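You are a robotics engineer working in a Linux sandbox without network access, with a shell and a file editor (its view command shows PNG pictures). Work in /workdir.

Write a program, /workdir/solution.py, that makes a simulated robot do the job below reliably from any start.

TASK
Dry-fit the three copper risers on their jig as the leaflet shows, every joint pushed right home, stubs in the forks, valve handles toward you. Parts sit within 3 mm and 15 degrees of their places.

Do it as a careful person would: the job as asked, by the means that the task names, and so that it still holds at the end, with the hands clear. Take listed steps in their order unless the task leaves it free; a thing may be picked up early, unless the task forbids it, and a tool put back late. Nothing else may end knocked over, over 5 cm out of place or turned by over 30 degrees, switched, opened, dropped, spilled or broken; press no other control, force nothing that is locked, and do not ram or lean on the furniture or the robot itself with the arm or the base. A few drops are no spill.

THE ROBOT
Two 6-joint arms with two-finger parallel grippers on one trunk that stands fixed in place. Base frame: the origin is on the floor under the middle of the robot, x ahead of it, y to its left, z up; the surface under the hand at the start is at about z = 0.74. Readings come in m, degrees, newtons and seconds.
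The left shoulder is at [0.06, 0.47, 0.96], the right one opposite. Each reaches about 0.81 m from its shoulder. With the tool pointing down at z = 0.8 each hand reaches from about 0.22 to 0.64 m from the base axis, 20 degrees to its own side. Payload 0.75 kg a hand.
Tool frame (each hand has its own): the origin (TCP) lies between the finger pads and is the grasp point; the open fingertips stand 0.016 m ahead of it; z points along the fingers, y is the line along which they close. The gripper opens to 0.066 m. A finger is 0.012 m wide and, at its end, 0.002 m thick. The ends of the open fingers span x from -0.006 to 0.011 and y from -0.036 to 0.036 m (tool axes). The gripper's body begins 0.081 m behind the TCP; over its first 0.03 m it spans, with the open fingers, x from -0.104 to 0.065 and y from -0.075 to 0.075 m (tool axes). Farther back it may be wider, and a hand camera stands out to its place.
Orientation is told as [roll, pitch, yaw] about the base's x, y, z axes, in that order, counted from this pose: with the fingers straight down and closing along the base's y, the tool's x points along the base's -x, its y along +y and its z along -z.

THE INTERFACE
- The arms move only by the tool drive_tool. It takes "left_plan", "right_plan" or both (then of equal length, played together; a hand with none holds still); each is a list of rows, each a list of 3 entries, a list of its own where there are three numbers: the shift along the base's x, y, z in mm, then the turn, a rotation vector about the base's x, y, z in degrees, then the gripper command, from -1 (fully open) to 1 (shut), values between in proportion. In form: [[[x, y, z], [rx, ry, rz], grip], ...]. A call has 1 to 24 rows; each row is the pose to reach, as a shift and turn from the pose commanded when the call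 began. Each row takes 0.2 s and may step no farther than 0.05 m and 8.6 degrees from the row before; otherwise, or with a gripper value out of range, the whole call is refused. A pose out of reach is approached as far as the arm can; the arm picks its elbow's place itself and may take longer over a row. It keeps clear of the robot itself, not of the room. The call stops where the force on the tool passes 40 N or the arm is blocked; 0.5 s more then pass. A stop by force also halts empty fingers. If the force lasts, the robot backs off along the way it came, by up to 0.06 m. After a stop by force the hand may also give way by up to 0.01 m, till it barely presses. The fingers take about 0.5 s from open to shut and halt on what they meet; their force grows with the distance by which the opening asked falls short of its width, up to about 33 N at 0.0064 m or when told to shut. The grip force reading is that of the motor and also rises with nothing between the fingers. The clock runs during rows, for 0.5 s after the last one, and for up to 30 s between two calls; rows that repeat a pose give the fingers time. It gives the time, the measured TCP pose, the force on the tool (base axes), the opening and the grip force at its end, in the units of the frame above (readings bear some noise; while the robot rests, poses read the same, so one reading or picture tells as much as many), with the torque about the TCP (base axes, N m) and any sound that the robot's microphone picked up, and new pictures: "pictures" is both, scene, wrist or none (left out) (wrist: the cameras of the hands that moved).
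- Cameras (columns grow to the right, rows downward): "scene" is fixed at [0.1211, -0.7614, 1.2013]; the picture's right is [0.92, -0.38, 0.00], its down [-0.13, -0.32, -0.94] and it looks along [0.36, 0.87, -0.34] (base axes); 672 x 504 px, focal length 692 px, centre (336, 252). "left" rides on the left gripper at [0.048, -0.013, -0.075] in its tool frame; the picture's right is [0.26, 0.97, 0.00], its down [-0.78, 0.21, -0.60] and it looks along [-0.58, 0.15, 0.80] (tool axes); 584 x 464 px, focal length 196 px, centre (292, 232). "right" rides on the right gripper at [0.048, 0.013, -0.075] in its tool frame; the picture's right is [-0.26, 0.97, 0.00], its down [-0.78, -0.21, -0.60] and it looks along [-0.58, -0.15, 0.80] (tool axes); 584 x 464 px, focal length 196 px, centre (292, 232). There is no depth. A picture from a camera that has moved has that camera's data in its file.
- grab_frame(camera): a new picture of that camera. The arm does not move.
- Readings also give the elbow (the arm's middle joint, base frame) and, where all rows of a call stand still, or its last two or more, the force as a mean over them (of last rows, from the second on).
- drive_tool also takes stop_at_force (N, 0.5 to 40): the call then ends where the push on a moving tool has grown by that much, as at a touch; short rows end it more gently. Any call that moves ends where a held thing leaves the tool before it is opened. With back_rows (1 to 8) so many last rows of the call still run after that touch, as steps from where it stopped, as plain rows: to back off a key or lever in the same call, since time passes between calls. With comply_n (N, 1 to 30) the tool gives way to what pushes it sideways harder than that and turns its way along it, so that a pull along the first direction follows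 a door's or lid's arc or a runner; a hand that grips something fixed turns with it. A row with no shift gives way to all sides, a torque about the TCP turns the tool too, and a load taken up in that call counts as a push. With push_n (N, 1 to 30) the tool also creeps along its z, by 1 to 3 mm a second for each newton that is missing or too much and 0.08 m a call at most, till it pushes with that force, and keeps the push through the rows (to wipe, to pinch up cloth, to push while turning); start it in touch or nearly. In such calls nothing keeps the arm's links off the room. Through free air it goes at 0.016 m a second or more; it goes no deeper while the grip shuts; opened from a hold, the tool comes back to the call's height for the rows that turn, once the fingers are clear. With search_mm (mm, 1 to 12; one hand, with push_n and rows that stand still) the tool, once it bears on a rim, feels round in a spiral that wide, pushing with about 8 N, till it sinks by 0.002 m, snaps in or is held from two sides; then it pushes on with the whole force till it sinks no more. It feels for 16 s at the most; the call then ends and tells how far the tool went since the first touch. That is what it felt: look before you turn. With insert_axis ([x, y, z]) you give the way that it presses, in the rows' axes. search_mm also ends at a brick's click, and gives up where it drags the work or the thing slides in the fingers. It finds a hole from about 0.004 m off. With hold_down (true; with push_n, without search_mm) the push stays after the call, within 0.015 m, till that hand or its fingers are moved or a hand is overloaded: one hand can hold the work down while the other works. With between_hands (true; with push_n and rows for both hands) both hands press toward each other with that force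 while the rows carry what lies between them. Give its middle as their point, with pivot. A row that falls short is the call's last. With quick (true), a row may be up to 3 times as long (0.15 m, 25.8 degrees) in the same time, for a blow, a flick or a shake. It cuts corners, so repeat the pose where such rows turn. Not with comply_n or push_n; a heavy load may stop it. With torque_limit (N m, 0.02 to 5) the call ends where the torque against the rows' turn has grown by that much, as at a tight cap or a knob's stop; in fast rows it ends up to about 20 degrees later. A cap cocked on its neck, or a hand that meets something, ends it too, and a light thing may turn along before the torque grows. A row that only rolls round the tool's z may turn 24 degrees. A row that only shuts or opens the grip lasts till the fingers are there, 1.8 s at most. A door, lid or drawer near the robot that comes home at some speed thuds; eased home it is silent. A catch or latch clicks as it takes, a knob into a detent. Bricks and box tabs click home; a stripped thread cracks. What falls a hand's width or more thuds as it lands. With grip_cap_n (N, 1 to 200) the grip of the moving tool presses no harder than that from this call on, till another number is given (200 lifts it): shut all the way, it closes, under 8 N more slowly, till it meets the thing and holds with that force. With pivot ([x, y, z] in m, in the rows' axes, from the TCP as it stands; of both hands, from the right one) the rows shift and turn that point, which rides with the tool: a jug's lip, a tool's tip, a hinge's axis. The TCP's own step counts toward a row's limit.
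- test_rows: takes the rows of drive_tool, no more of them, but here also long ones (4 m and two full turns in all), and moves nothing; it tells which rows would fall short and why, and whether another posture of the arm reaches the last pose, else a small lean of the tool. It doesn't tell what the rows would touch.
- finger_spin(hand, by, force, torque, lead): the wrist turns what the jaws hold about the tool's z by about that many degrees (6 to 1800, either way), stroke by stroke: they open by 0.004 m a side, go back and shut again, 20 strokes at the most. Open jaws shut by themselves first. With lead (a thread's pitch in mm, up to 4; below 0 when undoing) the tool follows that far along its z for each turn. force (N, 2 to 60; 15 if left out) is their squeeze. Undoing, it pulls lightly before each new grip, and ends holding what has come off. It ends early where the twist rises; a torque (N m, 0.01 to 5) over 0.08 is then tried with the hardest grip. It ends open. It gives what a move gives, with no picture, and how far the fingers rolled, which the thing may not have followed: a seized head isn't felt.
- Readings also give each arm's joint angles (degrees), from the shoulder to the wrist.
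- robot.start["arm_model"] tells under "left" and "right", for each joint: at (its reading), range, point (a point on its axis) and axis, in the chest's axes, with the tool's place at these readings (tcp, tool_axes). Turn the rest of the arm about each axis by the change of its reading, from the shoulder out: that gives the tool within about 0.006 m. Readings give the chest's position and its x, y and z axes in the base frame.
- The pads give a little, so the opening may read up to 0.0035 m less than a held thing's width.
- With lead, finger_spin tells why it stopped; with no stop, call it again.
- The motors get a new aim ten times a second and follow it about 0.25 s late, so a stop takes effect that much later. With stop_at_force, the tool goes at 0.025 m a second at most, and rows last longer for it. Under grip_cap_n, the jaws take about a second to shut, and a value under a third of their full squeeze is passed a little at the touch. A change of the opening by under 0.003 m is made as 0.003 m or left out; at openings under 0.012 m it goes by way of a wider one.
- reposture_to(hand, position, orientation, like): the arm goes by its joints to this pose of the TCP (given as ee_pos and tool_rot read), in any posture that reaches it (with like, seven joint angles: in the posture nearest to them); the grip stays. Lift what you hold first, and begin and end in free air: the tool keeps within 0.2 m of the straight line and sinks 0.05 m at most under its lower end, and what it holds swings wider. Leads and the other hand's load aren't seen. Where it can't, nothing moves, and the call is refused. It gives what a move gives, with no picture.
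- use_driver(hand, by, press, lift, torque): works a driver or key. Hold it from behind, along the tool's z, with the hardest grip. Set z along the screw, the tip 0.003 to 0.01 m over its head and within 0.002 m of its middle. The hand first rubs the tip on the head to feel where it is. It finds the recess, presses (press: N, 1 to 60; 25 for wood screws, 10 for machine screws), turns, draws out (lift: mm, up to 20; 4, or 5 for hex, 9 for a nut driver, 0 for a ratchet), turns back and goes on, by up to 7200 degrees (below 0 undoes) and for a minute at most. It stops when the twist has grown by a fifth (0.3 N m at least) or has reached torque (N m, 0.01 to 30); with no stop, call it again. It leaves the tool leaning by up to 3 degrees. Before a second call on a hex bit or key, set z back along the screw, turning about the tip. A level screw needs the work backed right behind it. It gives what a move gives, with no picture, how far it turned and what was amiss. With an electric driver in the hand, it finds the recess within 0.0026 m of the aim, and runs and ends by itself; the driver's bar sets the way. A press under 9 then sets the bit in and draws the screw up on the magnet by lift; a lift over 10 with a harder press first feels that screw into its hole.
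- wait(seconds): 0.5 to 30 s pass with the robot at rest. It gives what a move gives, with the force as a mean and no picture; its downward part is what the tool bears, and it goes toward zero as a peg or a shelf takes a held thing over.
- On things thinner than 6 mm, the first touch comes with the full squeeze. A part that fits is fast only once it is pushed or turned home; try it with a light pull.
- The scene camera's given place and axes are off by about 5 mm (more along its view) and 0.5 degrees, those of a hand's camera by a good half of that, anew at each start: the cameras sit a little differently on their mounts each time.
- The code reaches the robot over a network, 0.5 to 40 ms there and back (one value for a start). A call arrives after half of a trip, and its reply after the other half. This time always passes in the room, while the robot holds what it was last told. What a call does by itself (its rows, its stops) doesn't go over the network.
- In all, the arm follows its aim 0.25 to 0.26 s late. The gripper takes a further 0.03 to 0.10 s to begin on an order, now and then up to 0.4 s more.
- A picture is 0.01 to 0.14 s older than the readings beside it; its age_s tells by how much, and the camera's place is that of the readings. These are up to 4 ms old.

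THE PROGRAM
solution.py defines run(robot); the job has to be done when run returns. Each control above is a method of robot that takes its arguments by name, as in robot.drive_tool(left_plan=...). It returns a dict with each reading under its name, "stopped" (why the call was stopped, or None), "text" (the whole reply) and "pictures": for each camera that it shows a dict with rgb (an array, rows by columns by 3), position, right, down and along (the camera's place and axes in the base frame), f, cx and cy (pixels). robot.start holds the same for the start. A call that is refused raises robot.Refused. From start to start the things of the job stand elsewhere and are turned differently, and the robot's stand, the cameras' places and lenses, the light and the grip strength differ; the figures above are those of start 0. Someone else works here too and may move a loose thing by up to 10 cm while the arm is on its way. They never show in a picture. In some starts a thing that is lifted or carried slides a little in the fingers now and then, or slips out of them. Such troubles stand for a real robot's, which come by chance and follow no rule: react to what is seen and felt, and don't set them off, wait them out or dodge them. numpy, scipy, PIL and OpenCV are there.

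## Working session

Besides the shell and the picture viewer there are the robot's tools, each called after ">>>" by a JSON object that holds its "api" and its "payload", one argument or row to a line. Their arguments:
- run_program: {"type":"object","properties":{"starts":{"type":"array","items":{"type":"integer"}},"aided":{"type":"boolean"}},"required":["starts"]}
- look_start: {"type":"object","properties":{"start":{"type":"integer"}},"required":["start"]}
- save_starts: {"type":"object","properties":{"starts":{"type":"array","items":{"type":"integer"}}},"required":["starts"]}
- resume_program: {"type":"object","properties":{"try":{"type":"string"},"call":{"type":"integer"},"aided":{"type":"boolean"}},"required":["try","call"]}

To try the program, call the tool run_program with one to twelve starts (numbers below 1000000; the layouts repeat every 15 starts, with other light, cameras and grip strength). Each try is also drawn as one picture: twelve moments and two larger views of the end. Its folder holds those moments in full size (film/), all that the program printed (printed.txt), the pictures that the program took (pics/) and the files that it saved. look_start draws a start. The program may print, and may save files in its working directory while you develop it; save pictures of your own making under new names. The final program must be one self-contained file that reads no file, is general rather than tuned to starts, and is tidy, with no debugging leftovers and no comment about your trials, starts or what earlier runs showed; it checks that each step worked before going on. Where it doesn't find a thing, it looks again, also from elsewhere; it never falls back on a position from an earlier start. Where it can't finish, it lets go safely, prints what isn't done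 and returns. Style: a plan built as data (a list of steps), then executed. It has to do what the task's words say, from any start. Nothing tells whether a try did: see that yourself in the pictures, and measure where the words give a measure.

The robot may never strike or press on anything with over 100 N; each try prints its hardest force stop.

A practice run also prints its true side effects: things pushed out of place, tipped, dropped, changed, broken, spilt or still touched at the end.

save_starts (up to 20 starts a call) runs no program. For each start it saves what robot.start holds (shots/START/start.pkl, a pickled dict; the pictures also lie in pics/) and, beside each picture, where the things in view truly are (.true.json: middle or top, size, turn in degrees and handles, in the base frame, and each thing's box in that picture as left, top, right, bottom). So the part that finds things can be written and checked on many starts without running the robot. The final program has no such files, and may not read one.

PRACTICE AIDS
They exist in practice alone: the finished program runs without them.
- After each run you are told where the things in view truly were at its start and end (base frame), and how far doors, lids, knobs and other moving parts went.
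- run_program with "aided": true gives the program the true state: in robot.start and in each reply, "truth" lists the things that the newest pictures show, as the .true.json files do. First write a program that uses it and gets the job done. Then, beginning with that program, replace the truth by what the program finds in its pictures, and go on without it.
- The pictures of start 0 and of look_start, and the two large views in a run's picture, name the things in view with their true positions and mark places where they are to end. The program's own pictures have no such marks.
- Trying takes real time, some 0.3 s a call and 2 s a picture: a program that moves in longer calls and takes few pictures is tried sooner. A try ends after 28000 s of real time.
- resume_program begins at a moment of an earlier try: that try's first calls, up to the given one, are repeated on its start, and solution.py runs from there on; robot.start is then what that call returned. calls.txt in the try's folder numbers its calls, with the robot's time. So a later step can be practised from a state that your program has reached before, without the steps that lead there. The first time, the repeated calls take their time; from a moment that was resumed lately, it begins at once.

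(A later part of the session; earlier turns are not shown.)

```bash
cd /workdir && cat src/a_base.py src/b_shapes.py src/c_arms.py
```

```text
"""Dry-fits the three copper risers on their jig.

Both hands first photograph the bench. The pictures calibrate the arms and give the places of the jig, the
leaflet and the parts. Then the steps in PLAN are done in turn: one hand brings a part to its joint, the other
hand's camera measures part and joint, and the part is eased in, pushed home and checked in new pictures.

Lengths are in metres and angles in radians, except in the tables of shapes (mm) and where a name says degrees.
"""
import itertools
from collections import Counter, namedtuple
from contextlib import suppress
from functools import cache, cached_property

import cv2
import numpy as np
from scipy.linalg import block_diag
from scipy.ndimage import uniform_filter1d
from scipy.sparse.csgraph import dijkstra
from scipy.spatial import ConvexHull
from scipy.spatial.transform import Rotation

MM, DEG = 1e-3, np.pi / 180
X, Y, Z = np.eye(3)
RNG = np.random.default_rng(0)


class Trouble(Exception):
    """A step did not work out."""


class Missing(Trouble):
    """The map has no part of a kind that is needed."""


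class NoWay(Trouble):
    """An arm finds no clear way to its goal."""


class Unjoined(Trouble):
    """A part has not entered its joint."""


class Lost(Trouble):
    """A part cannot be taken where the map has it."""

    def __init__(self, part, why="is not where it was"):
        super().__init__(f"a {part.name} {why}")
        self.part = part


# ---------------------------------------------------------------- frames

def norm(v):
    return np.linalg.norm(v, axis=-1)


def unit(v):
    return v / np.maximum(norm(v), 1e-12)[..., None]


def turn(axis, angle):
    """Rotation matrices about a coordinate axis (0, 1 or 2)."""
    c, s = np.cos(angle), np.sin(angle)
    i, j = (axis + 1) % 3, (axis + 2) % 3
    R = np.zeros(np.shape(angle) + (3, 3))
    R[..., axis, axis], R[..., i, i], R[..., j, j], R[..., j, i], R[..., i, j] = 1, c, c, s, -s
    return R


def from_rotvec(w):
    return Rotation.from_rotvec(w).as_matrix()


def to_rotvec(R):
    return Rotation.from_matrix(R).as_rotvec()


def frame(R=np.eye(3), p=(0, 0, 0)):
    T = np.zeros(np.broadcast_shapes(np.shape(R)[:-2], np.shape(p)[:-1]) + (4, 4))
    T[..., :3, :3], T[..., :3, 3], T[..., 3, 3] = R, p, 1
    return T


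def shift(p):
    return frame(p=p)


def inv(T):
    R = np.swapaxes(T[..., :3, :3], -1, -2)
    return frame(R, -(R @ T[..., :3, 3:])[..., 0])


def apply(T, points):
    return np.asarray(points) @ T[:3, :3].T + T[:3, 3]


def placed(T, points):
    """Points carried by frames, one frame to each point."""
    return (T[..., :3, :3] @ np.asarray(points)[..., None])[..., 0] + T[..., :3, 3]


def twisted(T, x):
    """T shifted by x[:3] and turned about its own origin by x[3:]."""
    return frame(from_rotvec(x[3:]) @ T[:3, :3], T[:3, 3] + x[:3])


def twist_between(A, B):
    return np.r_[B[:3, 3] - A[:3, 3], to_rotvec(B[:3, :3] @ A[:3, :3].T)]


def angle_between(a, b):
    return np.arccos(np.clip((unit(a) * unit(b)).sum(-1), -1, 1))


def swing(a, b):
    """The least rotation that takes direction a to direction b."""
    return from_rotvec(unit(np.cross(a, b)) * angle_between(a, b)[..., None])


def grid(*axes):
    return [a.ravel() for a in np.meshgrid(*axes, indexing="ij")]


def leaning(azimuth, tilt, roll):
    """Tool axes that lean from straight down toward an azimuth. Roll 0 has the camera under the fingers."""
    return turn(2, azimuth) @ turn(1, -tilt) @ np.diag([-1.0, 1, -1]) @ turn(2, roll)


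# ---------------------------------------------------------------- arm kinematics

UPPER, FORE, HAND, CRANK = np.hypot(0.3, 0.06), 0.3, 0.1997, np.arctan2(0.06, 0.3)
TOOL_AXES = turn(1, np.pi / 2)
LOWEST = np.radians([-120, -80, 20, -171, 12, -171])
HIGHEST = np.radians([120, 69.5, 165, 171, 120, 171])


def chain(shoulder, q):
    """Tool frame, and a point and the direction of each joint's axis."""
    q = np.moveaxis(q, -1, 0)
    waist = turn(2, q[0])
    elbow = shoulder + (waist @ turn(1, q[1] + CRANK))[..., 2] * UPPER
    fore = waist @ turn(1, q[1] + q[2] - np.pi / 2) @ turn(0, q[3])
    wrist = elbow + fore[..., 0] * FORE
    hand = fore @ turn(1, q[4]) @ turn(0, q[5])
    base = shoulder + 0 * elbow
    points = np.stack([base, base, elbow, wrist, wrist, wrist], -2)
    axes = np.stack([waist[..., 2], waist[..., 1], waist[..., 1], fore[..., 0], fore[..., 1], hand[..., 0]], -2)
    return frame(hand @ TOOL_AXES, wrist + hand[..., 0] * HAND), points, axes


def inverse(shoulder, T):
    """Joint angles for tool frames, with the wrist bent the positive way; NaN out of reach."""
    w = T[..., :3, 3] - T[..., :3, 2] * HAND - shoulder
    cosine = (norm(w) ** 2 - UPPER ** 2 - FORE ** 2) / (2 * UPPER * FORE)
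    bend = np.arccos(np.where(np.abs(cosine) < 1, cosine, np.nan))
    waist = np.arctan2(w[..., 1], w[..., 0])
    lift = np.arctan2(norm(w[..., :2]), w[..., 2]) - np.arctan2(FORE * np.sin(bend), UPPER + FORE * cosine)
    M = turn(1, np.pi / 2 - lift - bend) @ turn(2, -waist) @ T[..., :3, :3] @ TOOL_AXES.T
    return np.stack([waist, lift - CRANK, bend + CRANK, np.arctan2(M[..., 1, 0], -M[..., 2, 0]),
                     np.arccos(M[..., 0, 0].clip(-1, 1)), np.arctan2(M[..., 0, 1], M[..., 0, 2])], -1)


def strain(q):
    """How awkward postures are: 0 well inside the joints' ranges, infinite outside."""
    room = np.nan_to_num(np.minimum(q - LOWEST, HIGHEST - q), nan=-1) / DEG
    cost = (np.clip(1 - room / [20, 15, 30, 15, 15, 15], 0, 1) ** 2).sum(-1)
    return np.where(room.min(-1) > 0, cost, np.inf)


# ---------------------------------------------------------------- solids
# A solid tells its distance from points, whether it hides them, its surface, and its outline as seen from an eye.

GLINT = 0.2 * MM  # polished sides mirror what lies behind them, and so look this much thinner


class Rod:
    """A cylinder from a to b. `lines` names its visible edges: s sides, a and b rims, A and B bores."""

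    def __init__(self, a, b, diameter, lines="sab", bore=0):
        self.a, self.b, self.lines = np.array(a) * MM, np.array(b) * MM, lines
        self.radius, self.bore, self.length = diameter * MM / 2, bore * MM / 2, norm(self.b - self.a)
        self.axis = unit(self.b - self.a)
        self.across = np.linalg.svd(self.axis[None])[2][1:]
        self.corners = np.vstack([end + self.radius * self.ring(1, 0.4) for end in (self.a, self.b)])

    def ring(self, radius, step):
        t = np.linspace(0, 2 * np.pi, max(8, int(2 * np.pi * radius / step)), endpoint=False)
        return np.c_[np.cos(t), np.sin(t)] @ self.across

    def surface(self, step):
        ring = self.ring(self.radius, step)
        return np.vstack([c + self.radius * ring for c in np.linspace(self.a, self.b, int(self.length / step) + 2)]
                         + [c + self.radius / 2 * ring[::2] for c in (self.a, self.b)])

    def distance(self, points):
        d = points - self.a
        along = d @ self.axis
        side = np.sqrt(np.maximum(np.einsum("ij,ij->i", d, d) - along ** 2, 0)) - self.radius
        end = np.abs(along - self.length / 2) - self.length / 2
        return np.minimum(np.maximum(side, end), 0) + np.sqrt(np.maximum(side, 0) ** 2 + np.maximum(end, 0) ** 2)

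    def hides(self, points, eye, grow):
        o, d = points - self.a, eye - points
        o_along, d_along = o @ self.axis, d @ self.axis + 1e-12
        o, d = o - o_along[..., None] * self.axis, d - d_along[..., None] * self.axis
        a, b, c = (d * d).sum(-1) + 1e-15, (o * d).sum(-1), (o * o).sum(-1) - (self.radius + grow) ** 2
        root = np.sqrt(np.maximum(b * b - a * c, 0))
        t0, t1 = (-grow - o_along) / d_along, (self.length + grow - o_along) / d_along
        enter = np.maximum((-b - root) / a, np.minimum(t0, t1))
        leave = np.minimum((-b + root) / a, np.maximum(t0, t1))
        return np.maximum(enter, 0) < np.minimum(leave, 1)

    def outline(self, eye, step):
        """Pairs of points on the edges and the edges' directions there."""
        toward = eye - self.a - (eye - self.a) @ self.axis * self.axis
        if "s" in self.lines and norm(toward) > 1.2 * self.radius:
            c, toward = self.radius / norm(toward), unit(toward)
            n = max(2, int(self.length / step))
            spine = self.a + np.outer((np.arange(n) + 0.5) / n, self.b - self.a)
            for sign in (1, -1):
                out = c * toward + sign * np.sqrt(1 - c * c) * np.cross(self.axis, toward)
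                yield spine + (self.radius - GLINT) * out, np.tile(self.axis, (n, 1))
        for key in self.lines.replace("s", ""):
            radius = self.radius if key.islower() else self.bore
            ring = self.ring(radius, step)
            yield (self.a if key in "aA" else self.b) + radius * ring, np.cross(self.axis, ring)


class Hull:
    """The convex hull of some corners. It shows its sharp edges and its silhouette."""

    def __init__(self, corners, lines=True, sharp=40 * DEG):
        self.corners, self.lines = np.array(corners, float) * MM, lines
        hull = ConvexHull(self.corners)
        self.planes, self.faces = np.unique(hull.equations.round(7), axis=0), self.corners[hull.simplices]
        folds = [(np.delete(hull.simplices[i], k), (i, j)) for i, others in enumerate(hull.neighbors)
                 for k, j in enumerate(others) if i < j and hull.equations[i, :3] @ hull.equations[j, :3] < 0.999]
        ends, sides = np.moveaxis(folds, 1, 0)
        self.edges, self.sides = self.corners[ends], hull.equations[sides]
        self.sharp = angle_between(self.sides[:, 0, :3], self.sides[:, 1, :3]) > sharp

    def surface(self, step):
        u, v = grid(*[np.linspace(0, 1, int(2 * np.ptp(self.corners, axis=0).max() / step) + 2)] * 2)
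        points = np.vstack([self.corners] + [np.linspace(a, b, 60) for a, b in self.edges]
                           + [np.c_[u, v, 1 - u - v][u + v <= 1] @ face for face in self.faces])
        return points[np.unique((points / step).round(), axis=0, return_index=True)[1]]

    def distance(self, points):
        return (self.planes[:, :3] @ points.T + self.planes[:, 3:]).max(0)

    def hides(self, points, eye, grow):
        height = points @ self.planes[:, :3].T + self.planes[:, 3] - grow
        slope = (eye - points) @ self.planes[:, :3].T + 1e-12
        t = -height / slope
        return np.where(slope < 0, t, 0).max(-1).clip(0) < np.where(slope > 0, t, 1).min(-1).clip(max=1)

    def outline(self, eye, step):
        for a, b in self.edges[self.sharp | ((self.sides @ np.r_[eye, 1]).prod(1) < 0)] if self.lines else ():
            n = round(norm(b - a) / step)
            if n:
                yield a + np.outer((np.arange(n) + 0.5) / n, b - a), np.tile(unit(b - a), (n, 1))


def box(xs, ys, zs, lines=True):
    return Hull(list(itertools.product(xs, ys, zs)), lines)


def cushion(xs, ys, zs, radius):
    """A box with rounded edges."""
    inner = np.array(list(itertools.product(*[(low + radius, high - radius) for low, high in (xs, ys, zs)])))
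    ball = unit(np.array([d for d in itertools.product((-1.0, 0, 1), repeat=3) if 0 < np.count_nonzero(d) < 3]))
    return Hull((inner[:, None] + radius * ball).reshape(-1, 3), sharp=np.pi)


def upright(z0, z1, diameter, lines="sab", bore=0):
    return Rod((0, 0, z0), (0, 0, z1), diameter, lines, bore)


def lathe(profile, sides=16):
    """A smooth solid through rings given as (height, diameter)."""
    return Hull([turn(2, 2 * np.pi * i / sides) @ (0, d / 2, z) for z, d in profile for i in range(sides)], sharp=55 * DEG)


class Shape:
    """A union of solids. When it moves, points `step` mm apart stand for it and keep `pad` mm of extra room."""

    def __init__(self, *solids, step=4, pad=0):
        self.solids, self.step, self.pad = solids, step * MM, pad * MM
        corners = np.vstack([s.corners for s in solids])
        self.middle, self.half = (corners.min(0) + corners.max(0)) / 2, np.ptp(corners, axis=0) / 2

    @cached_property
    def skin(self):
        points = np.vstack([s.surface(self.step) for s in self.solids])
        return points[self.distance(points) > -0.5 * MM]

    @cached_property
    def bunches(self):
        bunches = [self.skin]
        while len(bunches[0]) > 20:
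            bunches = [half for b in bunches for half in np.array_split(b[b[:, np.ptp(b, axis=0).argmax()].argsort()], 2)]
        return np.array([np.resize(b, (20, 3)) for b in bunches])

    def distance(self, points):
        return np.min([s.distance(points) for s in self.solids], axis=0)

    def hides(self, T, points, eye, grow):
        back = inv(T)
        points, eye = apply(back, points), apply(back, eye)
        near = norm(np.cross(self.middle - eye, unit(points - eye))) < norm(self.half) + 3 * MM
        if near.any():
            eye = np.broadcast_to(eye, points.shape)[near]
            near[near] = np.any([s.hides(points[near], eye, grow) for s in self.solids], axis=0)
        return near

    def outline(self, T, eye, step):
        eye = apply(inv(T), eye)
        points, directions = zip(*[line for s in self.solids for line in s.outline(eye, step)])
        return apply(T, np.vstack(points)), np.vstack(directions) @ T[:3, :3].T


class Thing:
    """A shape at a place."""

    def __init__(self, name, shape, T):
        self.name, self.shape, self.T = name, shape, T

    @property
    def middle(self):
        return apply(self.T, self.shape.middle)


def clearance(movers, things, enough):
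    """How far, up to `enough`, shapes stay from the things. `movers` pairs each shape with its frames."""
    frames = np.stack([T for _, T in movers], 1)
    if len(frames) > 300:
        return np.concatenate([clearance([(shape, T[batch]) for shape, T in movers], things, enough)
                               for batch in np.array_split(np.arange(len(frames)), len(frames) // 150)])
    owner = np.repeat(np.arange(len(movers)), [len(shape.bunches) for shape, _ in movers])
    bunches, pads = np.vstack([shape.bunches for shape, _ in movers]), np.array([s.pad for s, _ in movers])[owner]
    radii = norm(bunches - bunches.mean(1, keepdims=True)).max(1) + pads
    centres = np.hstack([shape.bunches.mean(1) @ np.swapaxes(T[:, :3, :3], 1, 2) + T[:, None, :3, 3] for shape, T in movers])
    room = np.full(len(frames), enough)
    for thing in things if len(frames) else ():
        back, shape = inv(thing.T), thing.shape
        local = apply(back, centres.reshape(-1, 3)).reshape(centres.shape)
        x, y, z = np.moveaxis(np.abs(local - shape.middle) - shape.half, -1, 0)
        i, k = np.nonzero((np.maximum(np.maximum(x, y), z) - radii < room[:, None]) & (room[:, None] > -5 * MM))
        if len(i):
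            close = shape.distance(local[i, k]) - radii[k] < room[i]
            i, k = i[close], k[close]
            T = back @ frames[i, owner[k]]
            points = bunches[k] @ np.swapaxes(T[:, :3, :3], 1, 2) + T[:, None, :3, 3]
            np.minimum.at(room, i, shape.distance(points.reshape(-1, 3)).reshape(-1, 20).min(1) - pads[k])
< truncated lines 355-498 >
....7, "sa"), lathe([(22, 15), (26, 26.2), (71.2, 26.2), (76, 22.4), (78.5, 12.2), (79.3, 5)], 20)],
                on_axis((33, 42, 51, 60, 66), 26), [STANDING, LYING])


JIG = Shape(box((-80, 35), (-120, 120), (-BOARD, 0)), *[Rod((0, y, 0), (0, y, 4), 48, "b") for y in RISERS.values()],
            *[box((-50, -46), y + np.array(ys), zs) for y in RISERS.values()
              for ys, zs in (((-14, 14), (0, 79)), ((-14, -9), (79, 93)), ((9, 14), (79, 93)))])
LABELS = Shape(*[box((-76, -60), (y - 27, y + 27), (-1, 0)) for y in RISERS.values()])
FLANGE = Shape(upright(4, COLLAR, 22.3, "sbB", 16))
FLANGES = {riser: shift(np.array([0, y, 25 - LEG if riser == "return" else 0]) * MM) for riser, y in RISERS.items()}
DEPTHS = {"medium tube": 11.7, "cap": 13.7}
TOPS = {"flange": COLLAR, "medium tube": 65, "long tube": 95, "short tube": 45, "tee": 50, "cap": 14.5,
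        "red valve": 49, "blue valve": 49}
BRANCHES = {"tee": 25, "elbow": LEG}
KINDS = {
    "medium tube": tube(65, [STANDING, LYING]), "long tube": tube(95, [LYING]),
    "short tube": tube(45, [STANDING, LYING]), "tee": tee(), "elbow": elbow(),
    "cap": Kind([upright(0, 12.9, SLEEVE), upright(12.9, 14.5, 14.6, "b")], on_axis((8, 11), SLEEVE), [STANDING, LYING]),
    "red valve": valve(), "blue valve": valve(), "arrester": arrester(),
}


def depth(part):
    """How deep a part goes into its joint, by its name."""
    return DEPTHS.get(part, SOCKET) * MM


def outlet(base, part):
    """Where a part sits when it is home, in the frame of the one that takes it (both by name)."""
    if part == "long tube":
        return frame(turn(1, -np.pi / 2), np.array([SOCKET - BRANCHES[base], 0, BRANCHES[base]]) * MM)
    return shift((TOPS[base] * MM - depth(part)) * Z)


# What stands fixed round the jig, in the jig's frame: the bench, the tube rack and cradle, and the next stations.
BENCH_HEIGHT = 0.74
BENCH = Shape(box((-312, 500), (-900, 900), (-60, -BOARD), False))
RACK = Shape(box((-155, 25), (152, 238), (-BOARD, 2)))
RACK_HOLES = shift(np.array([(x, y, -12.5) for x in (-137, -89, -41, 7) for y in (172, 218)]) * MM)
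CRADLE = Shape(box((-125, 15), (-220, -160), (-BOARD, -12)))
NEIGHBOURS = [Shape(box(xs, ys, (-BOARD, top), False)) for xs, ys, top in (
    ((-136, -10), (304, 357), 78), ((-10, 50), (304, 357), 28), ((-58, 58), (400, 700), 150), ((-180, -128), (380, 700), 60),
    ((-258, -222), (332, 700), 10), ((-270, -148), (-362, -260), 14), ((-98, 18), (-340, -302), 40), ((-200, 60), (-700, -380), 110))]
PLINTH = Shape(box((-300, 205), (-700, 700), (0, 840), False))


# ---------------------------------------------------------------- driving soft joints

STIFFNESS = np.array([95.0, 265, 300, 67, 120, 30])
FRICTION = np.radians([0.26, 0.09, 0.36, 0.08, 0.06, 0.27])
GEAR_LOSS = np.array([0, 0.53, 0, 0, 0, 0])
MOMENTS = (4.8, 2.7, 0.57)
NUDGE = np.radians([0, 0, 0, 0, 0, 2.0])
PARK = np.radians([0, -20, 100, 0, 80, 0])


class Arm:
    """One arm. `q` is where its joints truly stand, `aim` what the robot has been told, as it counts them."""

    def __init__(self, name, reading):
        self.name, self.sign = name, 1 if name == "right" else -1
        self.shoulder = np.array([0.06, -0.47 * self.sign, 0.96])
        self.offset, self.mount, self.excess = np.zeros((3, 6))
        self.opening, self.gauge, self.held, self.grip, self.grasp, self.bias = OPEN, OPEN, None, None, None, np.eye(4)
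        self.read(reading)
        self.aim = self.counted - self.sag(self.counted) + 0.4 * GEAR_LOSS * np.abs(self.sag(self.counted))
        picture = reading["pictures"][name]
        axes = Rotation.from_matrix(np.array([picture[key] for key in ("right", "down", "along")]).T).as_matrix()
        self.lens = inv(self.read_pose) @ frame(axes, picture["position"])

    def read(self, reading):
        def get(key):
            return np.array(reading[f"{self.name}_{key}"], float)

        coarse = np.radians(get("joint angles"))[[0, 1, 3, 4, 5, 6]] * [self.sign, 1, 1, self.sign, 1, self.sign]
        R = Rotation.from_euler("xyz", get("tool_rot"), degrees=True).as_matrix() @ leaning(0, 0, 0)
        self.read_pose = frame(R, get("ee_pos"))
        self.counted = coarse
        J = self.jacobian(coarse) / np.array([0.1 * MM] * 3 + [0.04 * DEG] * 3)[:, None]
        miss = twist_between(self.pose(coarse), self.read_pose) / np.array([0.1 * MM] * 3 + [0.04 * DEG] * 3)
        self.counted = coarse + np.linalg.solve(J.T @ J + np.eye(6) / (0.04 * DEG) ** 2, J.T @ miss)
        self.width = float(get("width"))
        if self.held:
            self.held.T = self.pose() @ self.grip

    @property
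    def q(self):
        return self.counted + self.offset

    def holds(self):
        """Whether the jaws are still kept apart by the part they took."""
        return bool(self.held) and self.width > 0.5 * self.gauge

    def pose(self, q=None):
        return chain(self.shoulder, self.q if q is None else q)[0]

    def camera(self, q=None):
        return self.pose(q) @ twisted(self.lens, self.mount)

    def movers(self, q, opening, load=True):
        """The shapes of forearm, gripper and load, with their frames in the postures q."""
        T, points, axes = chain(self.shoulder, q)
        along, across = axes[..., 3, :], axes[..., 4, :]
        forearm = frame(np.stack([along, across, np.cross(along, across)], -1), points[..., 3, :])
        return hand(T, opening) + [(FOREARM, forearm)] + ([(self.held.shape, T @ self.grip)] if load and self.held else [])

    def things(self, q=None):
        return [Thing(self.name, shape, T) for shape, T in self.movers(self.q if q is None else q, self.width, False)]

    def solve(self, T):
        return inverse(self.shoulder, T)

    def jacobian(self, q, point=(0, 0, 0)):
        T, points, axes = chain(self.shoulder, q)
        return np.vstack([np.cross(axes, apply(T, point) - points).T, axes.T])

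    def sag(self, q):
        """How far the arm's weight bends each joint."""
        T, points, axes = chain(self.shoulder, q)
        links = (points[..., 2, :] - points[..., 1, :], points[..., 3, :] - points[..., 2, :], T[..., :3, 2])
        return sum(moment * (axes * np.cross(unit(link), -Z)[..., None, :]).sum(-1) * (np.arange(6) < joints)
                   for link, moment, joints in zip(links, MOMENTS, (2, 3, 6))) / STIFFNESS

    def friction(self, q):
        """How far each joint's aim has to lead it before it moves."""
        return FRICTION + GEAR_LOSS * np.abs(self.sag(q))

    def line(self, T):
        """Postures along the straight line to the tool frame T."""
        A = self.pose()
        x = twist_between(A, T)
        n = int(max(norm(x[:3]) / (8 * MM), norm(x[3:]) / (4 * DEG))) + 1
        path = self.solve(np.array([twisted(A, x * (i + 1) / n) for i in range(n)]))
        if not np.abs(np.diff(np.vstack([self.q, path]), axis=0)).max() < 45 * DEG:
            raise Trouble(f"the {self.name} arm cannot follow a straight line there")
        return path

    def trim(self, start, T, point, axis, slack):
        """A posture close by that puts a point of the tool as T does. Stiff joints stay put where they can."""
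        across = np.eye(3) - np.outer(axis, axis)
        W = block_diag(across / (0.25 * MM) + np.outer(axis, axis) / slack, (across + 0.25 * np.outer(axis, axis)) / DEG)
        options = []
        for moving in itertools.product((False, True), repeat=3):
            q, use = start.copy(), np.array(moving + (True,) * 3)
            for _ in range(3):
                A = self.pose(q)
                miss = W @ np.r_[apply(T, point) - apply(A, point), twist_between(A, T)[3:]]
                J = (W @ self.jacobian(q, point))[:, use]
                damping = 1 / (8 * DEG) ** 2
                step = np.linalg.solve(J.T @ J + damping * np.eye(use.sum()), J.T @ miss + damping * (start - q)[use])
                q[use] += step
            options.append((((miss - J @ step) ** 2).sum() + np.dot(moving, (1, 1, 2.5)), q))
        return min(options, key=lambda option: option[0])[1]

    def paced(self, path, pace):
        """Postures along a path, one for each row, that ease in and out."""
        knots = np.vstack([self.q, path])
        count = (np.abs(np.diff(knots, axis=0)).max(1) / (2 * DEG)).astype(int) + 1
        fine = np.vstack([knots[:1]] + [np.linspace(a, b, n + 1)[1:] for a, b, n in zip(knots, knots[1:], count)])
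        T = self.pose(fine)
        steps = np.max([norm(np.diff(T[:, :3, 3], axis=0)) / pace,
                        norm(to_rotvec(T[1:, :3, :3] @ np.swapaxes(T[:-1, :3, :3], 1, 2))) / min(7 * DEG, pace / 0.15),
                        np.abs(np.diff(fine, axis=0)).max(1) / (10 * DEG)], axis=0)
        s = np.r_[0, np.cumsum(steps + 1e-9)]
        n = int(s[-1] + min(s[-1], 1)) + 1
        speed = np.minimum(np.minimum(np.arange(1, n + 1) / 1.5, np.arange(n, 0, -1) / 2.5), 1)
        at = np.cumsum(speed) / speed.sum() * s[-1]
        return np.stack([np.interp(at, s, column) for column in fine.T], 1)

    def schedule(self, path, pace, push=None):
        """Aims that make the joints follow a path against their friction, and then exert a push or come to ease."""
        rows, slow = self.paced(path, pace), pace < 20 * MM
        driven = np.abs(rows - self.q).max(0) > 0.02 * DEG
        self.excess *= np.exp(-np.abs(rows - self.q).max() / (30 * DEG))
        lead = self.aim + self.sag(self.counted) - self.counted
        friction, aims = self.friction(rows[-1]), []
        ease = ~driven * np.clip(lead + self.excess, -friction - 0.1 * DEG, friction + 0.1 * DEG) - self.excess
        if push is not None:
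            ease = ease + self.jacobian(rows[-1], push[1])[:3].T @ push[0] / STIFFNESS

        def add(q, way, rate, until=np.inf):
            nonlocal lead
            while True:
                gap = ease + friction * way * driven - lead
                lead = lead + gap / max(1, np.abs(gap).max() / rate)
                aims.append(q - self.offset - self.sag(q - self.offset) + lead)
                if np.abs(gap).max() - rate <= until:
                    return

        way = np.sign(rows[0] - self.q)
        if slow and driven[1:3].any():
            add(self.q, way, 0.5 * DEG, 0.2 * DEG)
        for before, q in zip([self.q, *rows], rows):
            way = np.where(np.abs(q - before) > 1e-5, np.sign(q - before), way)
            add(q, way, 0.8 * DEG)
        if driven[:3].any():
            add(rows[-1], way, 0.5 * DEG, 0)
        if push is None:
            for nudge in (1, -1, 0):
                add(rows[-1], 0, 0.35 * DEG)
                aims[-1] += slow * nudge * NUDGE
        return np.array(aims), driven

    def stir(self, q, point, axis, radii):
        """Changes of aim that circle a point of the tool round an axis, by the joints that move easily."""
        J, ease = self.jacobian(q, point), np.array([0.25, 0, 0, 1, 1, 1])
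        A = np.vstack([np.linalg.svd(axis[None])[2][1:] @ J[:3], 0.3 * axis @ J[:3], 0.02 * J[3:]]) * ease
        phase = np.arange(len(radii)) + RNG.uniform(0, 2 * np.pi)
        circle = np.c_[np.cos(phase), np.sin(phase)] * np.array(radii)[:, None] * MM
        changes = ease * (np.linalg.solve(A.T @ A + 0.015 ** 2 * np.eye(6), A.T)[:, :2] @ circle.T).T
        return changes + (ease > 0) * np.clip(3 * np.diff(changes, axis=0, prepend=0), -FRICTION, FRICTION)


class Body:
    """Both arms, and the calls that move them."""

    def __init__(self, robot):
        self.robot = robot
        self.left, self.right = self.arms = [Arm(name, robot.start) for name in ("left", "right")]

    def other(self, arm):
        return self.left if arm is self.right else self.right

    def play(self, aims):
        """Send rows of aims to the robot."""
        count = max(map(len, aims.values()))
        for first in range(0, count, 24):
            plans, ends = {}, {}
            for arm, rows in aims.items():
                rows = rows[np.minimum(np.arange(first, min(first + 24, count)), len(rows) - 1)]
                ends[arm], twists = rows[-1].copy(), [twist_between(arm.pose(arm.aim), T) for T in arm.pose(rows)]
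                plans[arm.name + "_plan"] = [[(x[:3] / MM).tolist(), (x[3:] / DEG).tolist(), 1 - 2 * arm.opening / OPEN]
                                             for x in twists]
            try:
                reply = self.robot.drive_tool(**plans)
            except self.robot.Refused as refusal:
                raise Trouble(f"the robot refuses a move ({refusal})") from None
            for arm in self.arms:
                arm.aim = ends.get(arm, arm.aim)
                arm.read(reply)
            stop = reply["stopped"] or next((key for key in reply if "out of reach" in key), None)
            if stop:
                for arm in aims:
                    arm.aim = arm.counted - (0 if "measured one" in stop else arm.sag(arm.counted))
                raise Trouble(stop)
            if any(arm.held and not arm.holds() for arm in aims):
                raise Trouble("a part has slipped from the fingers")

    def move(self, paths, pace=30 * MM, free=True):
        """Follow joint paths at `pace` per row. Moves through free air teach how far the joints overshoot their goals."""
        plans = {arm: arm.schedule(path, pace) for arm, path in paths.items()}
        self.play({arm: aims for arm, (aims, _) in plans.items()})
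        for arm, path in paths.items() if free else ():
            overshoot = plans[arm][1] * np.clip(arm.q - np.atleast_2d(path)[-1], -0.6 * DEG, 0.6 * DEG)
            arm.excess = np.clip(arm.excess + 0.35 * overshoot, -DEG, DEG)

    def slide(self, arm, T, pace=12 * MM, free=True):
        self.move({arm: arm.line(T)}, pace, free)

    def settle(self, arm, T, point, axis, within, slack):
        """Trim the arm till a point of the tool is where T puts it, `within` across an axis and `slack` along it."""
        for _ in range(4):
            miss, askew = apply(T, point) - apply(arm.pose(), point), norm(twist_between(arm.pose(), T)[3:])
            if norm(np.cross(miss, axis)) < within and abs(miss @ axis) < slack and askew < 3 * DEG:
                return
            self.move({arm: arm.trim(arm.q, T, point, axis, slack)}, 4 * MM)

    def push(self, arm, T, axis, force, radii=()):
        """Move the held part, or the fingertips, against an axis to where the tool frame T puts it, add a force, then stir."""
        tip = arm.grip[:3, 3] if arm.held else FINGERTIP
        end = arm.trim(arm.q, T, tip, axis, 0.5 * MM)
        aims = arm.schedule([end], 2.5 * MM, (-force * axis, tip))[0]
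        self.play({arm: np.vstack([aims, aims[-1] + arm.stir(end, tip, axis, (*radii, 0))])})

    def ease(self, arm):
        """Take the load off the joints where they stand."""
        self.play({arm: np.linspace(arm.aim, arm.counted - arm.sag(arm.counted), 4)[1:]})

    def set_jaws(self, arm, opening):
        arm.opening = opening
        self.play({arm: np.tile(arm.aim, (2, 1))})
```

```bash
cd /workdir && sed -n 185,335p src/b_shapes.py
```

```text
            T = back @ frames[i, owner[k]]
            points = bunches[k] @ np.swapaxes(T[:, :3, :3], 1, 2) + T[:, None, :3, 3]
            np.minimum.at(room, i, shape.distance(points.reshape(-1, 3)).reshape(-1, 20).min(1) - pads[k])
    return room


def overlap(part, things, by):
    points = apply(part.T, np.vstack([part.shape.skin] + [solid.corners.mean(0) for solid in part.shape.solids]))
    return any(thing.shape.distance(apply(inv(thing.T), points)).min() < -by for thing in things
               if norm(thing.middle - part.middle) < norm(thing.shape.half) + norm(part.shape.half))


def hidden(points, eye, things, grow=0):
    return np.any([t.shape.hides(t.T, points, eye, grow) for t in things] + [np.zeros(points.shape[:-1], bool)], axis=0)


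# ---------------------------------------------------------------- the gripper (tool frame, mm)

FINGERS = [Shape(Hull([(x * k, sign * y, z) for k in (1, -1) for x, ys, z in (
    (5.3, (0.8, 3), 16), (28, (6.6, 27), -50), (20, (8, 27), -76)) for y in ys])) for sign in (1, -1)]
PALM = Shape(box((-25, 25), (-75, 75), (-100, -76)), box((25, 65), (-28, 28), (-105, -68)),
             box((-110, -25), (-22, 22), (-140, -85)), box((-35, 35), (-40, 40), (-235, -100)), step=11, pad=4)
FOREARM = Shape(Rod((0, 0, 0), (-300, 0, 0), 70), step=22, pad=10)
OPEN, FINGERTIP = 0.066, 16 * MM * Z
EYE, GAZE = np.array([48, 0, -75]) * MM, np.array([-0.59, 0, 0.81])


def hand(T, opening):
    """The gripper's shapes with their frames."""
    return [(PALM, T)] + [(finger, T @ shift(np.multiply.outer(opening, side * Y / 2)))
                          for finger, side in zip(FINGERS, (1, -1))]


def fingers(opening):
    return [Thing("finger", shape, T) for shape, T in hand(np.eye(4), opening)[1:]]


def lowest(T, opening):
    """The height of the gripper's lowest corner."""
    palm, finger = np.vstack([s.corners for s in PALM.solids]), np.vstack([f.solids[0].corners for f in FINGERS])
    return T[:, 2, 3] + np.minimum((palm @ T[:, 2, :3].T).min(0) - 2 * PALM.pad,
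                                   (finger @ T[:, 2, :3].T).min(0) - np.abs(T[:, 2, 1]) * opening / 2)


# ---------------------------------------------------------------- the kit (mm)

SOCKET, PIPE, BORE, SLEEVE = 12.7, 15.9, 14.0, 17.3
RISERS = {"hot": 80, "cold": 0, "return": -80}
COLLAR, BOARD, LEG = 22, 18, 28.5


class Kind(Shape):
    """A kind of part. Its origin is the middle of the end that goes on first, and it goes on along its -z.

    `holds` are the places to take it by (middle, axis, width, degrees between grasps round the axis, cost),
    `flip` turns it into its own likeness, and `rests` are the ways it stands or lies on the bench.
    """

    def __init__(self, solids, holds, rests, flip=None, round=True):
        super().__init__(*solids)
        self.holds, self.round = holds, round
        self.likenesses = np.array([np.eye(4)] + ([] if flip is None else [flip]))
        self.rests = [frame(R, -(R @ self.middle) * (1, 1, 0) - Z * (self.skin @ R[2]).min()) for R in rests]

    def spins_freely(self, T):
        """Whether turning the part about the vertical changes nothing."""
        return self.round and abs(T[2, 2]) > 0.9

    @cached_property
    def grasps(self):
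        """The ways to hold the part with no other touch: tool frame, width held, and the middle of the hold."""
        rows = []
        for middle, axis, diameter, step, cost in self.holds:
            spin, lean, past = grid(np.arange(0, 360, 360 if self.round else step), np.arange(-170, 181, 10), (2, 8, 12))
            R = swing(Z, axis) @ turn(2, spin * DEG) @ leaning(0, lean * DEG, 0)
            rows += [(T, diameter * MM, middle * MM, cost) for T in frame(R, (middle - R[:, :, 2] * past[:, None]) * MM)]
        grasps = np.rec.array(rows, dtype=[("tool", float, (4, 4)), ("width", float), ("middle", float, 3), ("cost", float)])
        for back, wider, need in ((0, 0, -0.3), (0, 10, 2), (15, 10, 2), (30, 10, 2)):
            movers = hand(grasps.tool @ shift(-back * MM * Z), grasps.width + wider * MM)
            grasps = grasps[clearance(movers, [Thing("", self, np.eye(4))], 3 * MM) > need * MM]
        return grasps

    @cached_property
    def carrying(self):
        """What each grasp costs for carrying: a shallow hold, a hold far from the middle."""
        grasps = self.grasps
        shallow = norm(grasps.middle - grasps.tool[:, :3, 3]) / (14 * MM)
        return grasps.cost + shallow ** 2 + norm(grasps.middle - self.middle) / (60 * MM)

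    @cached_property
    def joining(self):
        """What each grasp costs at a joint: also a long lever, and a poor view of the joint from the hand's camera."""
        grasps = self.grasps
        eyes = placed(grasps.tool, EYE)
        toward = unit(eyes * (1, 1, 0) + 1e-6)
        probes = np.stack([(10 * np.cos(a) * toward + 10 * np.sin(a) * np.cross(Z, toward) + z * Z) * MM
                           for a in (-1.3, 0, 1.3) for z in (3, -5)], 1)
        local = placed(inv(grasps.tool)[:, None], probes)
        unseen = (hidden(local, EYE, fingers(np.median(grasps.width)), 2 * MM) | (angle_between(local - EYE, GAZE) > 47 * DEG)
                  | self.hides(np.eye(4), probes, eyes[:, None], -1.5 * MM))
        return (self.carrying + norm(grasps.middle) / (18 * MM) + 4 * grasps.tool[:, 2, 1] ** 2
                + 4 * unseen.mean(1) + 3 * unit(eyes)[:, 2] ** 4)


STANDING, LYING, FLAT = np.eye(3), turn(1, np.pi / 2), turn(0, np.pi / 2)


def on_axis(heights, diameter, cost=0):
    return [(z * Z, Z, diameter, 15, cost) for z in heights]


def end_for_end(length):
    return frame(turn(0, np.pi), length * MM * Z)


def tube(length, rests):
    holds = on_axis(np.arange(length - 6, 10, -7), PIPE) + on_axis([length - 2.5], PIPE, 4)
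    return Kind([upright(0, length, PIPE, "sabAB", BORE)], holds, rests, end_for_end(length))


def tee():
    return Kind([upright(0, SOCKET, SLEEVE, "saA", 16), upright(SOCKET, 50 - SOCKET, 16.2, "s"),
                 upright(50 - SOCKET, 50, SLEEVE, "sbB", 16), Rod((0, 0, 25), (SOCKET - 25, 0, 25), 16.2, "s"),
                 Rod((SOCKET - 25, 0, 25), (-25, 0, 25), SLEEVE, "sbB", 16)],
                on_axis((6, 44), SLEEVE) + [(np.array([-19, 0, 25]), X, SLEEVE, 15, 0)], [FLAT, STANDING], end_for_end(50), False)


def elbow():
    t, r = np.linspace(0, np.pi / 2, 5), LEG - SOCKET
    bend = np.c_[r * np.cos(t) - r, 0 * t, SOCKET + r * np.sin(t)]
    return Kind([upright(0, SOCKET, SLEEVE, "saA", 16), Rod((-r, 0, LEG), (-LEG, 0, LEG), SLEEVE, "sbB", 16)]
                + [Rod(a, b, 16.2, "s") for a, b in zip(bend, bend[1:])],
                on_axis([7], SLEEVE) + [(np.array([7 - LEG, 0, LEG]), X, SLEEVE, 15, 0)], [FLAT, turn(1, 129 * DEG)],
                frame(np.array([Z, -Y, X]), LEG * MM * (Z - X)), False)


def valve():
    wing = [(x, y * side, 24.5 + z * end) for side in (-1, 1) for end in (-1, 1) for x, y, z in (
        (-18, 2.8, 0), (-21.8, 2.6, 19.4), (-23.6, 2.2, 21), (-32, 2.2, 21), (-34.4, 2.2, 19.8), (-35.3, 2.2, 17), (-33.6, 2.9, 17))]
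    return Kind([upright(0, 14, 21.8, "sa"), upright(14, 27.8, 26, "sa"), lathe([(27.8, 29), (36.2, 29)], 6),
                 upright(36.2, 49, 21.8, "sbB", 19.3), cushion((-34, -15.5), (-7, 7), (17.5, 31.5), 1.5), Hull(wing, sharp=np.pi)],
                on_axis((7, 43), 21.8) + on_axis([20], 25.5) + [(np.array([-29, 0, 38]), Z, 5.8, 180, 0)],
                [STANDING, FLAT, FLAT.T], None, False)


def arrester():
    return Kind([upright(0, 23, 15.7, "sa"), lathe([(22, 15), (26, 26.2), (71.2, 26.2), (76, 22.4), (78.5, 12.2), (79.3, 5)], 20)],
                on_axis((33, 42, 51, 60, 66), 26), [STANDING, LYING])


JIG = Shape(box((-80, 35), (-120, 120), (-BOARD, 0)), *[Rod((0, y, 0), (0, y, 4), 48, "b") for y in RISERS.values()],
```

```bash
cd /workdir && cat src/f_plan.py
```

```text
# ---------------------------------------------------------------- planning

BERTHS = (28 * MM, 15 * MM, 15 * MM, 8 * MM)
GAPE, ROOM = 11 * MM, 2.5 * MM
BACK_OFF = 40 * MM
CLEARING, DETOUR = 9, 4


def route(arm, goal, things, berth):
    """Postures that lead to the goal and give the things a berth, found on a random road map; or None."""
    ends = np.array([arm.q, goal])
    tips, opening = arm.pose(ends)[:, :3, 3], max(arm.width, 0)
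    at_ends = arm.movers(ends, opening)
    touched = [thing for thing in things if clearance(at_ends, [thing], MM).min() < 0]
    groups = [[thing for thing in things if thing not in touched]] + [[thing] for thing in touched]
    leeways = [clearance(at_ends, group, berth) - 1.5 * MM for group in groups]

    def sound(q):
        """Near the ends the berth narrows to what it is there."""
        movers, gain = arm.movers(q, opening), 0.15 * norm(arm.pose(q)[:, None, :3, 3] - tips)
        return np.all([clearance(movers, group, berth) >= (leeway + gain).min(1).clip(max=berth - 2 * MM)
                       for group, leeway in zip(groups, leeways)], axis=0)

    def between(a, b):
        travel = norm(np.diff(arm.pose(np.linspace(a, b, 6))[:, :3, 3], axis=0)).sum() + 0.12 * np.abs(b - a)[3:].max()
        return np.linspace(a, b, int(travel / (9 * MM)) + 2)[1:]

    @cache
    def is_open(*edge):
        return sound(between(*nodes[list(edge)])).all()

    nodes = ends
    if is_open(0, 1):
        return between(*ends)
    share = np.clip(RNG.uniform(-0.4, 1.4, (300, 1)), 0, 1)
    share = np.clip(share + RNG.normal(size=(300, 6)) * share * (1 - share), 0, 1)
    T = arm.pose(ends[0] + share * (ends[1] - ends[0]))
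    up, back, inward = RNG.uniform(-0.3, 1, (3, 300, 1)).clip(0) ** 2 * np.array([0.24, 0.14, 0.18])[:, None, None]
    nodes = arm.solve(shift(up * Z - back * T[:, :3, 2] + inward * unit(arm.shoulder - T[:, :3, 3]) * (1, 1, 0)) @ T)
    nodes = np.vstack([nodes[np.isfinite(strain(nodes)) & (up + back + inward > 15 * MM)[:, 0]], PARK])
    nodes = np.vstack([ends, nodes[sound(nodes)]])
    lengths = norm((nodes[:, None] - nodes) * (0.5, 0.5, 0.35, 0.15, 0.2, 0.1)) ** 2 + 0.08 ** 2
    for _ in range(120):
        previous, path = dijkstra(lengths, indices=1, return_predecessors=True)[1], [0]
        if previous[0] < 0:
            break
        while path[-1] != 1:
            path.append(previous[path[-1]])
        shut = [edge for edge in zip(path, path[1:]) if not is_open(*edge)]
        for a, b in shut:
            lengths[a, b] = lengths[b, a] = 0
            lengths[[a, b]] *= 1.1
        if not shut:
            legs = []
            while len(path) > 1:
                far = next(i for i in range(len(path) - 1, 0, -1) if is_open(path[0], path[i]))
                legs.append(between(nodes[path[0]], nodes[path[far]]))
                path = path[far:]
            return np.vstack(legs)
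    return None


class Station:
    """Where a part is taken or left: the poses it may have there, and the shifts by which it comes and goes.

    A pose may cost something, and may have a skew: the jaws then shut askew and swing the part round the hold.
    `fixed` things must not be touched; `movable` ones can be cleared away first, at a price.
    `snags` are arms and tool frames that have led to trouble. `care` prices a graze, and a stretched arm, which is less exact.
    """

    def __init__(self, kind, poses, way, bench, fixed, movable, snags, costs=0.0, skews=0.0, care=0):
        self.kind, self.poses, self.way, self.bench, self.fixed, self.movable = kind, poses, way, bench, fixed, movable
        self.snags, self.care = snags, care
        self.costs, self.skews, self.tables = costs + np.zeros(len(poses)), skews + np.zeros(len(poses)), {}

    def tools(self, grasps, poses):
        """Tool frames and the jaws' openings, for pairs of grasp and pose numbers."""
        grasps, skews, poses = self.kind.grasps[grasps], self.skews[poses], self.poses[poses]
        T = poses @ grasps.tool
        if skews.any():
            holds = placed(poses, grasps.middle)
            T = frame(turn(2, skews), holds) @ shift(-holds) @ T
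        return T, (grasps.width + 11 * MM * np.abs(np.sin(skews))) / np.cos(skews) + GAPE

    def stops(self, grasps, poses):
        """The same on the whole way in and out."""
        T, openings = self.tools(grasps, poses)
        return (np.vstack([T @ shift(-back * BACK_OFF * Z) for back in (0, 0.4, 1)] + [shift(offset) @ T for offset in self.way]),
                np.concatenate([openings] * 3 + [self.kind.grasps.width[grasps]] * len(self.way)))

    @cached_property
    def pairs(self):
        """The pairs of grasp and pose that keep the hand off the bench, their tool frames and their costs."""
        upward = self.kind.grasps.tool[:, :3, 2] @ self.poses[:, 2, :3].T
        grasps, poses = np.nonzero(upward < 0.35)
        T, openings = self.tools(grasps, poses)
        height = lowest(inv(self.bench) @ T, openings)
        keep = height > 0
        return grasps[keep], poses[keep], T[keep], (self.costs[poses] + 2 * np.clip(1 - height / (4 * MM), 0, 1) ** 2)[keep]

    def table(self, arm):
        """Cost of each grasp at each pose, by reach alone at first, and which have been checked for room."""
        if arm not in self.tables:
            grasps, poses, T, costs = self.pairs
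            for tool in (tool for owner, tool in self.snags if owner is arm):
                costs = costs + 4 * np.exp(-(((T - tool)[:, :3] / (0.7, 0.7, 0.7, 40 * MM)) ** 2).sum((1, 2)))
            near = norm(T[:, :3, 3] - HAND * T[:, :3, 2] - arm.shoulder) < UPPER + FORE
            cost = np.full((len(self.kind.grasps), len(self.poses)), np.inf)
            q = arm.solve(T[near])
            cost[grasps[near], poses[near]] = costs[near] + strain(q) + self.care * (25 * DEG / (q[:, 2] - CRANK)) ** 2
            self.tables[arm] = cost, np.zeros(cost.shape, bool)
        return self.tables[arm]

    def check(self, arm, grasps):
        """Add the cost of the way and of tight room to the best poses of some grasps."""
        cost, checked = self.table(arm)
        grasps, poses = np.repeat(grasps, min(3, len(self.poses))), np.argsort(cost[grasps], 1, "stable")[:, :3].ravel()
        fresh = ~checked[grasps, poses] & np.isfinite(cost[grasps, poses])
        grasps, poses = grasps[fresh], poses[fresh]
        if fresh.any():
            T, openings = self.stops(grasps, poses)
            q = arm.solve(T)
            strains, movers = strain(q).reshape(-1, len(grasps)), arm.movers(np.nan_to_num(q), openings, False)
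            cost[grasps, poses] += strains.max(0) - strains[0] + 6 * np.clip(np.nan_to_num(
                np.ptp(q.reshape(-1, len(grasps), 6), axis=0).max(1)) - 35 * DEG, 0, None)
            for things, least, price in ((self.fixed, -2 * MM, np.inf), (self.movable, ROOM, CLEARING)):
                room = clearance(movers, things, 7 * MM).reshape(-1, len(grasps)).min(0)
                cost[grasps, poses] += np.where(room > least, 5 * (1 - room / (7 * MM)) ** 3 + 2 * self.care * (room < 0), price)
            checked[grasps, poses] = True


class Visit:
    """A hand's call at a station: the part's pose, the tool's frame, the jaws' opening, its sweep and what lies in it."""

    def __init__(self, station, arm, grasp, pose):
        pair = np.array([grasp]), np.array([pose])
        (self.tool,), (self.opening,) = station.tools(*pair)
        T, openings = station.stops(*pair)
        movers = arm.movers(arm.solve(T), openings, False)
        self.pose, self.way = station.poses[pose], station.way
        self.sweep = np.vstack([placed(frames[:, None], shape.bunches.mean(1)).reshape(-1, 3) for shape, frames in movers])
        self.blockers = [thing for thing in station.movable if clearance(movers, [thing], 2 * ROOM).min() <= ROOM]


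Move = namedtuple("Move", "cost arm grasp visits")


def bound(arms, stations, merit):
    return min((merit + sum(station.table(arm)[0].min(1) for station in stations)).min() for arm in arms)


def choose_grasp(arms, stations, merit, limit=np.inf):
    """The cheapest arm and grasp that serve all the stations, if cheaper than the limit."""
    best = None
    for arm in sorted(arms, key=lambda arm: bound([arm], stations, merit)):
        tables = [station.table(arm) for station in stations]
        while True:
            total = merit + sum(cost.min(1) for cost, _ in tables)
            order = np.argsort(total)[:min(16, (total < limit).sum())]
            if not len(order):
                break
            grasp = order[0]
            poses = [cost[grasp].argmin() for cost, _ in tables]
            unchecked = [station for station, (_, checked), pose in zip(stations, tables, poses) if not checked[grasp, pose]]
            if not unchecked:
                visits = [Visit(station, arm, grasp, pose) for station, pose in zip(stations, poses)]
                limit, best = total[grasp], Move(total[grasp], arm, grasp, visits)
                break
            unchecked[0].check(arm, order)
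    return best


def viewpoints(arm, probes, things, screens, taste, distances, count=50000):
    """Postures from which the camera sees the probes well, the best first. `taste` prices the directions toward the eye."""
    spot, lens = probes.mean(0), twisted(arm.lens, arm.mount)
    way, far = unit(RNG.normal(size=(count, 3))), np.exp(RNG.uniform(*np.log(distances), count))
    eyes = spot + way * far[:, None]
    R = leaning(*RNG.uniform((-180, 0, -180), (180, 105, 180), (count, 3)).T * DEG)
    sight = lens[:3, :3] @ unit(np.c_[RNG.uniform(-0.8, 0.8, count), RNG.uniform(-0.8, 0.2, count), np.ones(count)]).T
    R = swing((R @ sight.T[..., None])[..., 0], -way) @ R
    T = frame(R, eyes - R @ lens[:3, 3])
    q = arm.solve(T)
    cost = strain(q) + taste(way) + (far / distances[0]) ** 2 + 0.15 * norm(np.nan_to_num(q) - arm.q)
    order, found = np.argsort(cost)[:np.isfinite(cost).sum()], []
    for batch in np.array_split(order[:1500], 10) + np.array_split(order[1500::5], 10):
        if not len(batch) or len(found) > 3 and cost[batch[0]] > min(found)[0]:
            break
        room = clearance(arm.movers(q[batch], arm.width), things, 25 * MM)
        batch, room = batch[room > 10 * MM], room[room > 10 * MM]
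        local = placed(inv(T[batch])[:, None], probes)
        unseen = (hidden(probes + 0 * local, eyes[batch, None], screens) | hidden(local, lens[:3, 3], fingers(arm.width), 3 * MM)
                  | (np.abs(project(lens, 1, local)) > (1.3, 1.05)).any(-1))
        found += zip(cost[batch] + 8 * unseen.mean(1) + (1 - room / (25 * MM)) ** 2, batch)
    return [q[i] for _, i in sorted(found)[:4]]
```

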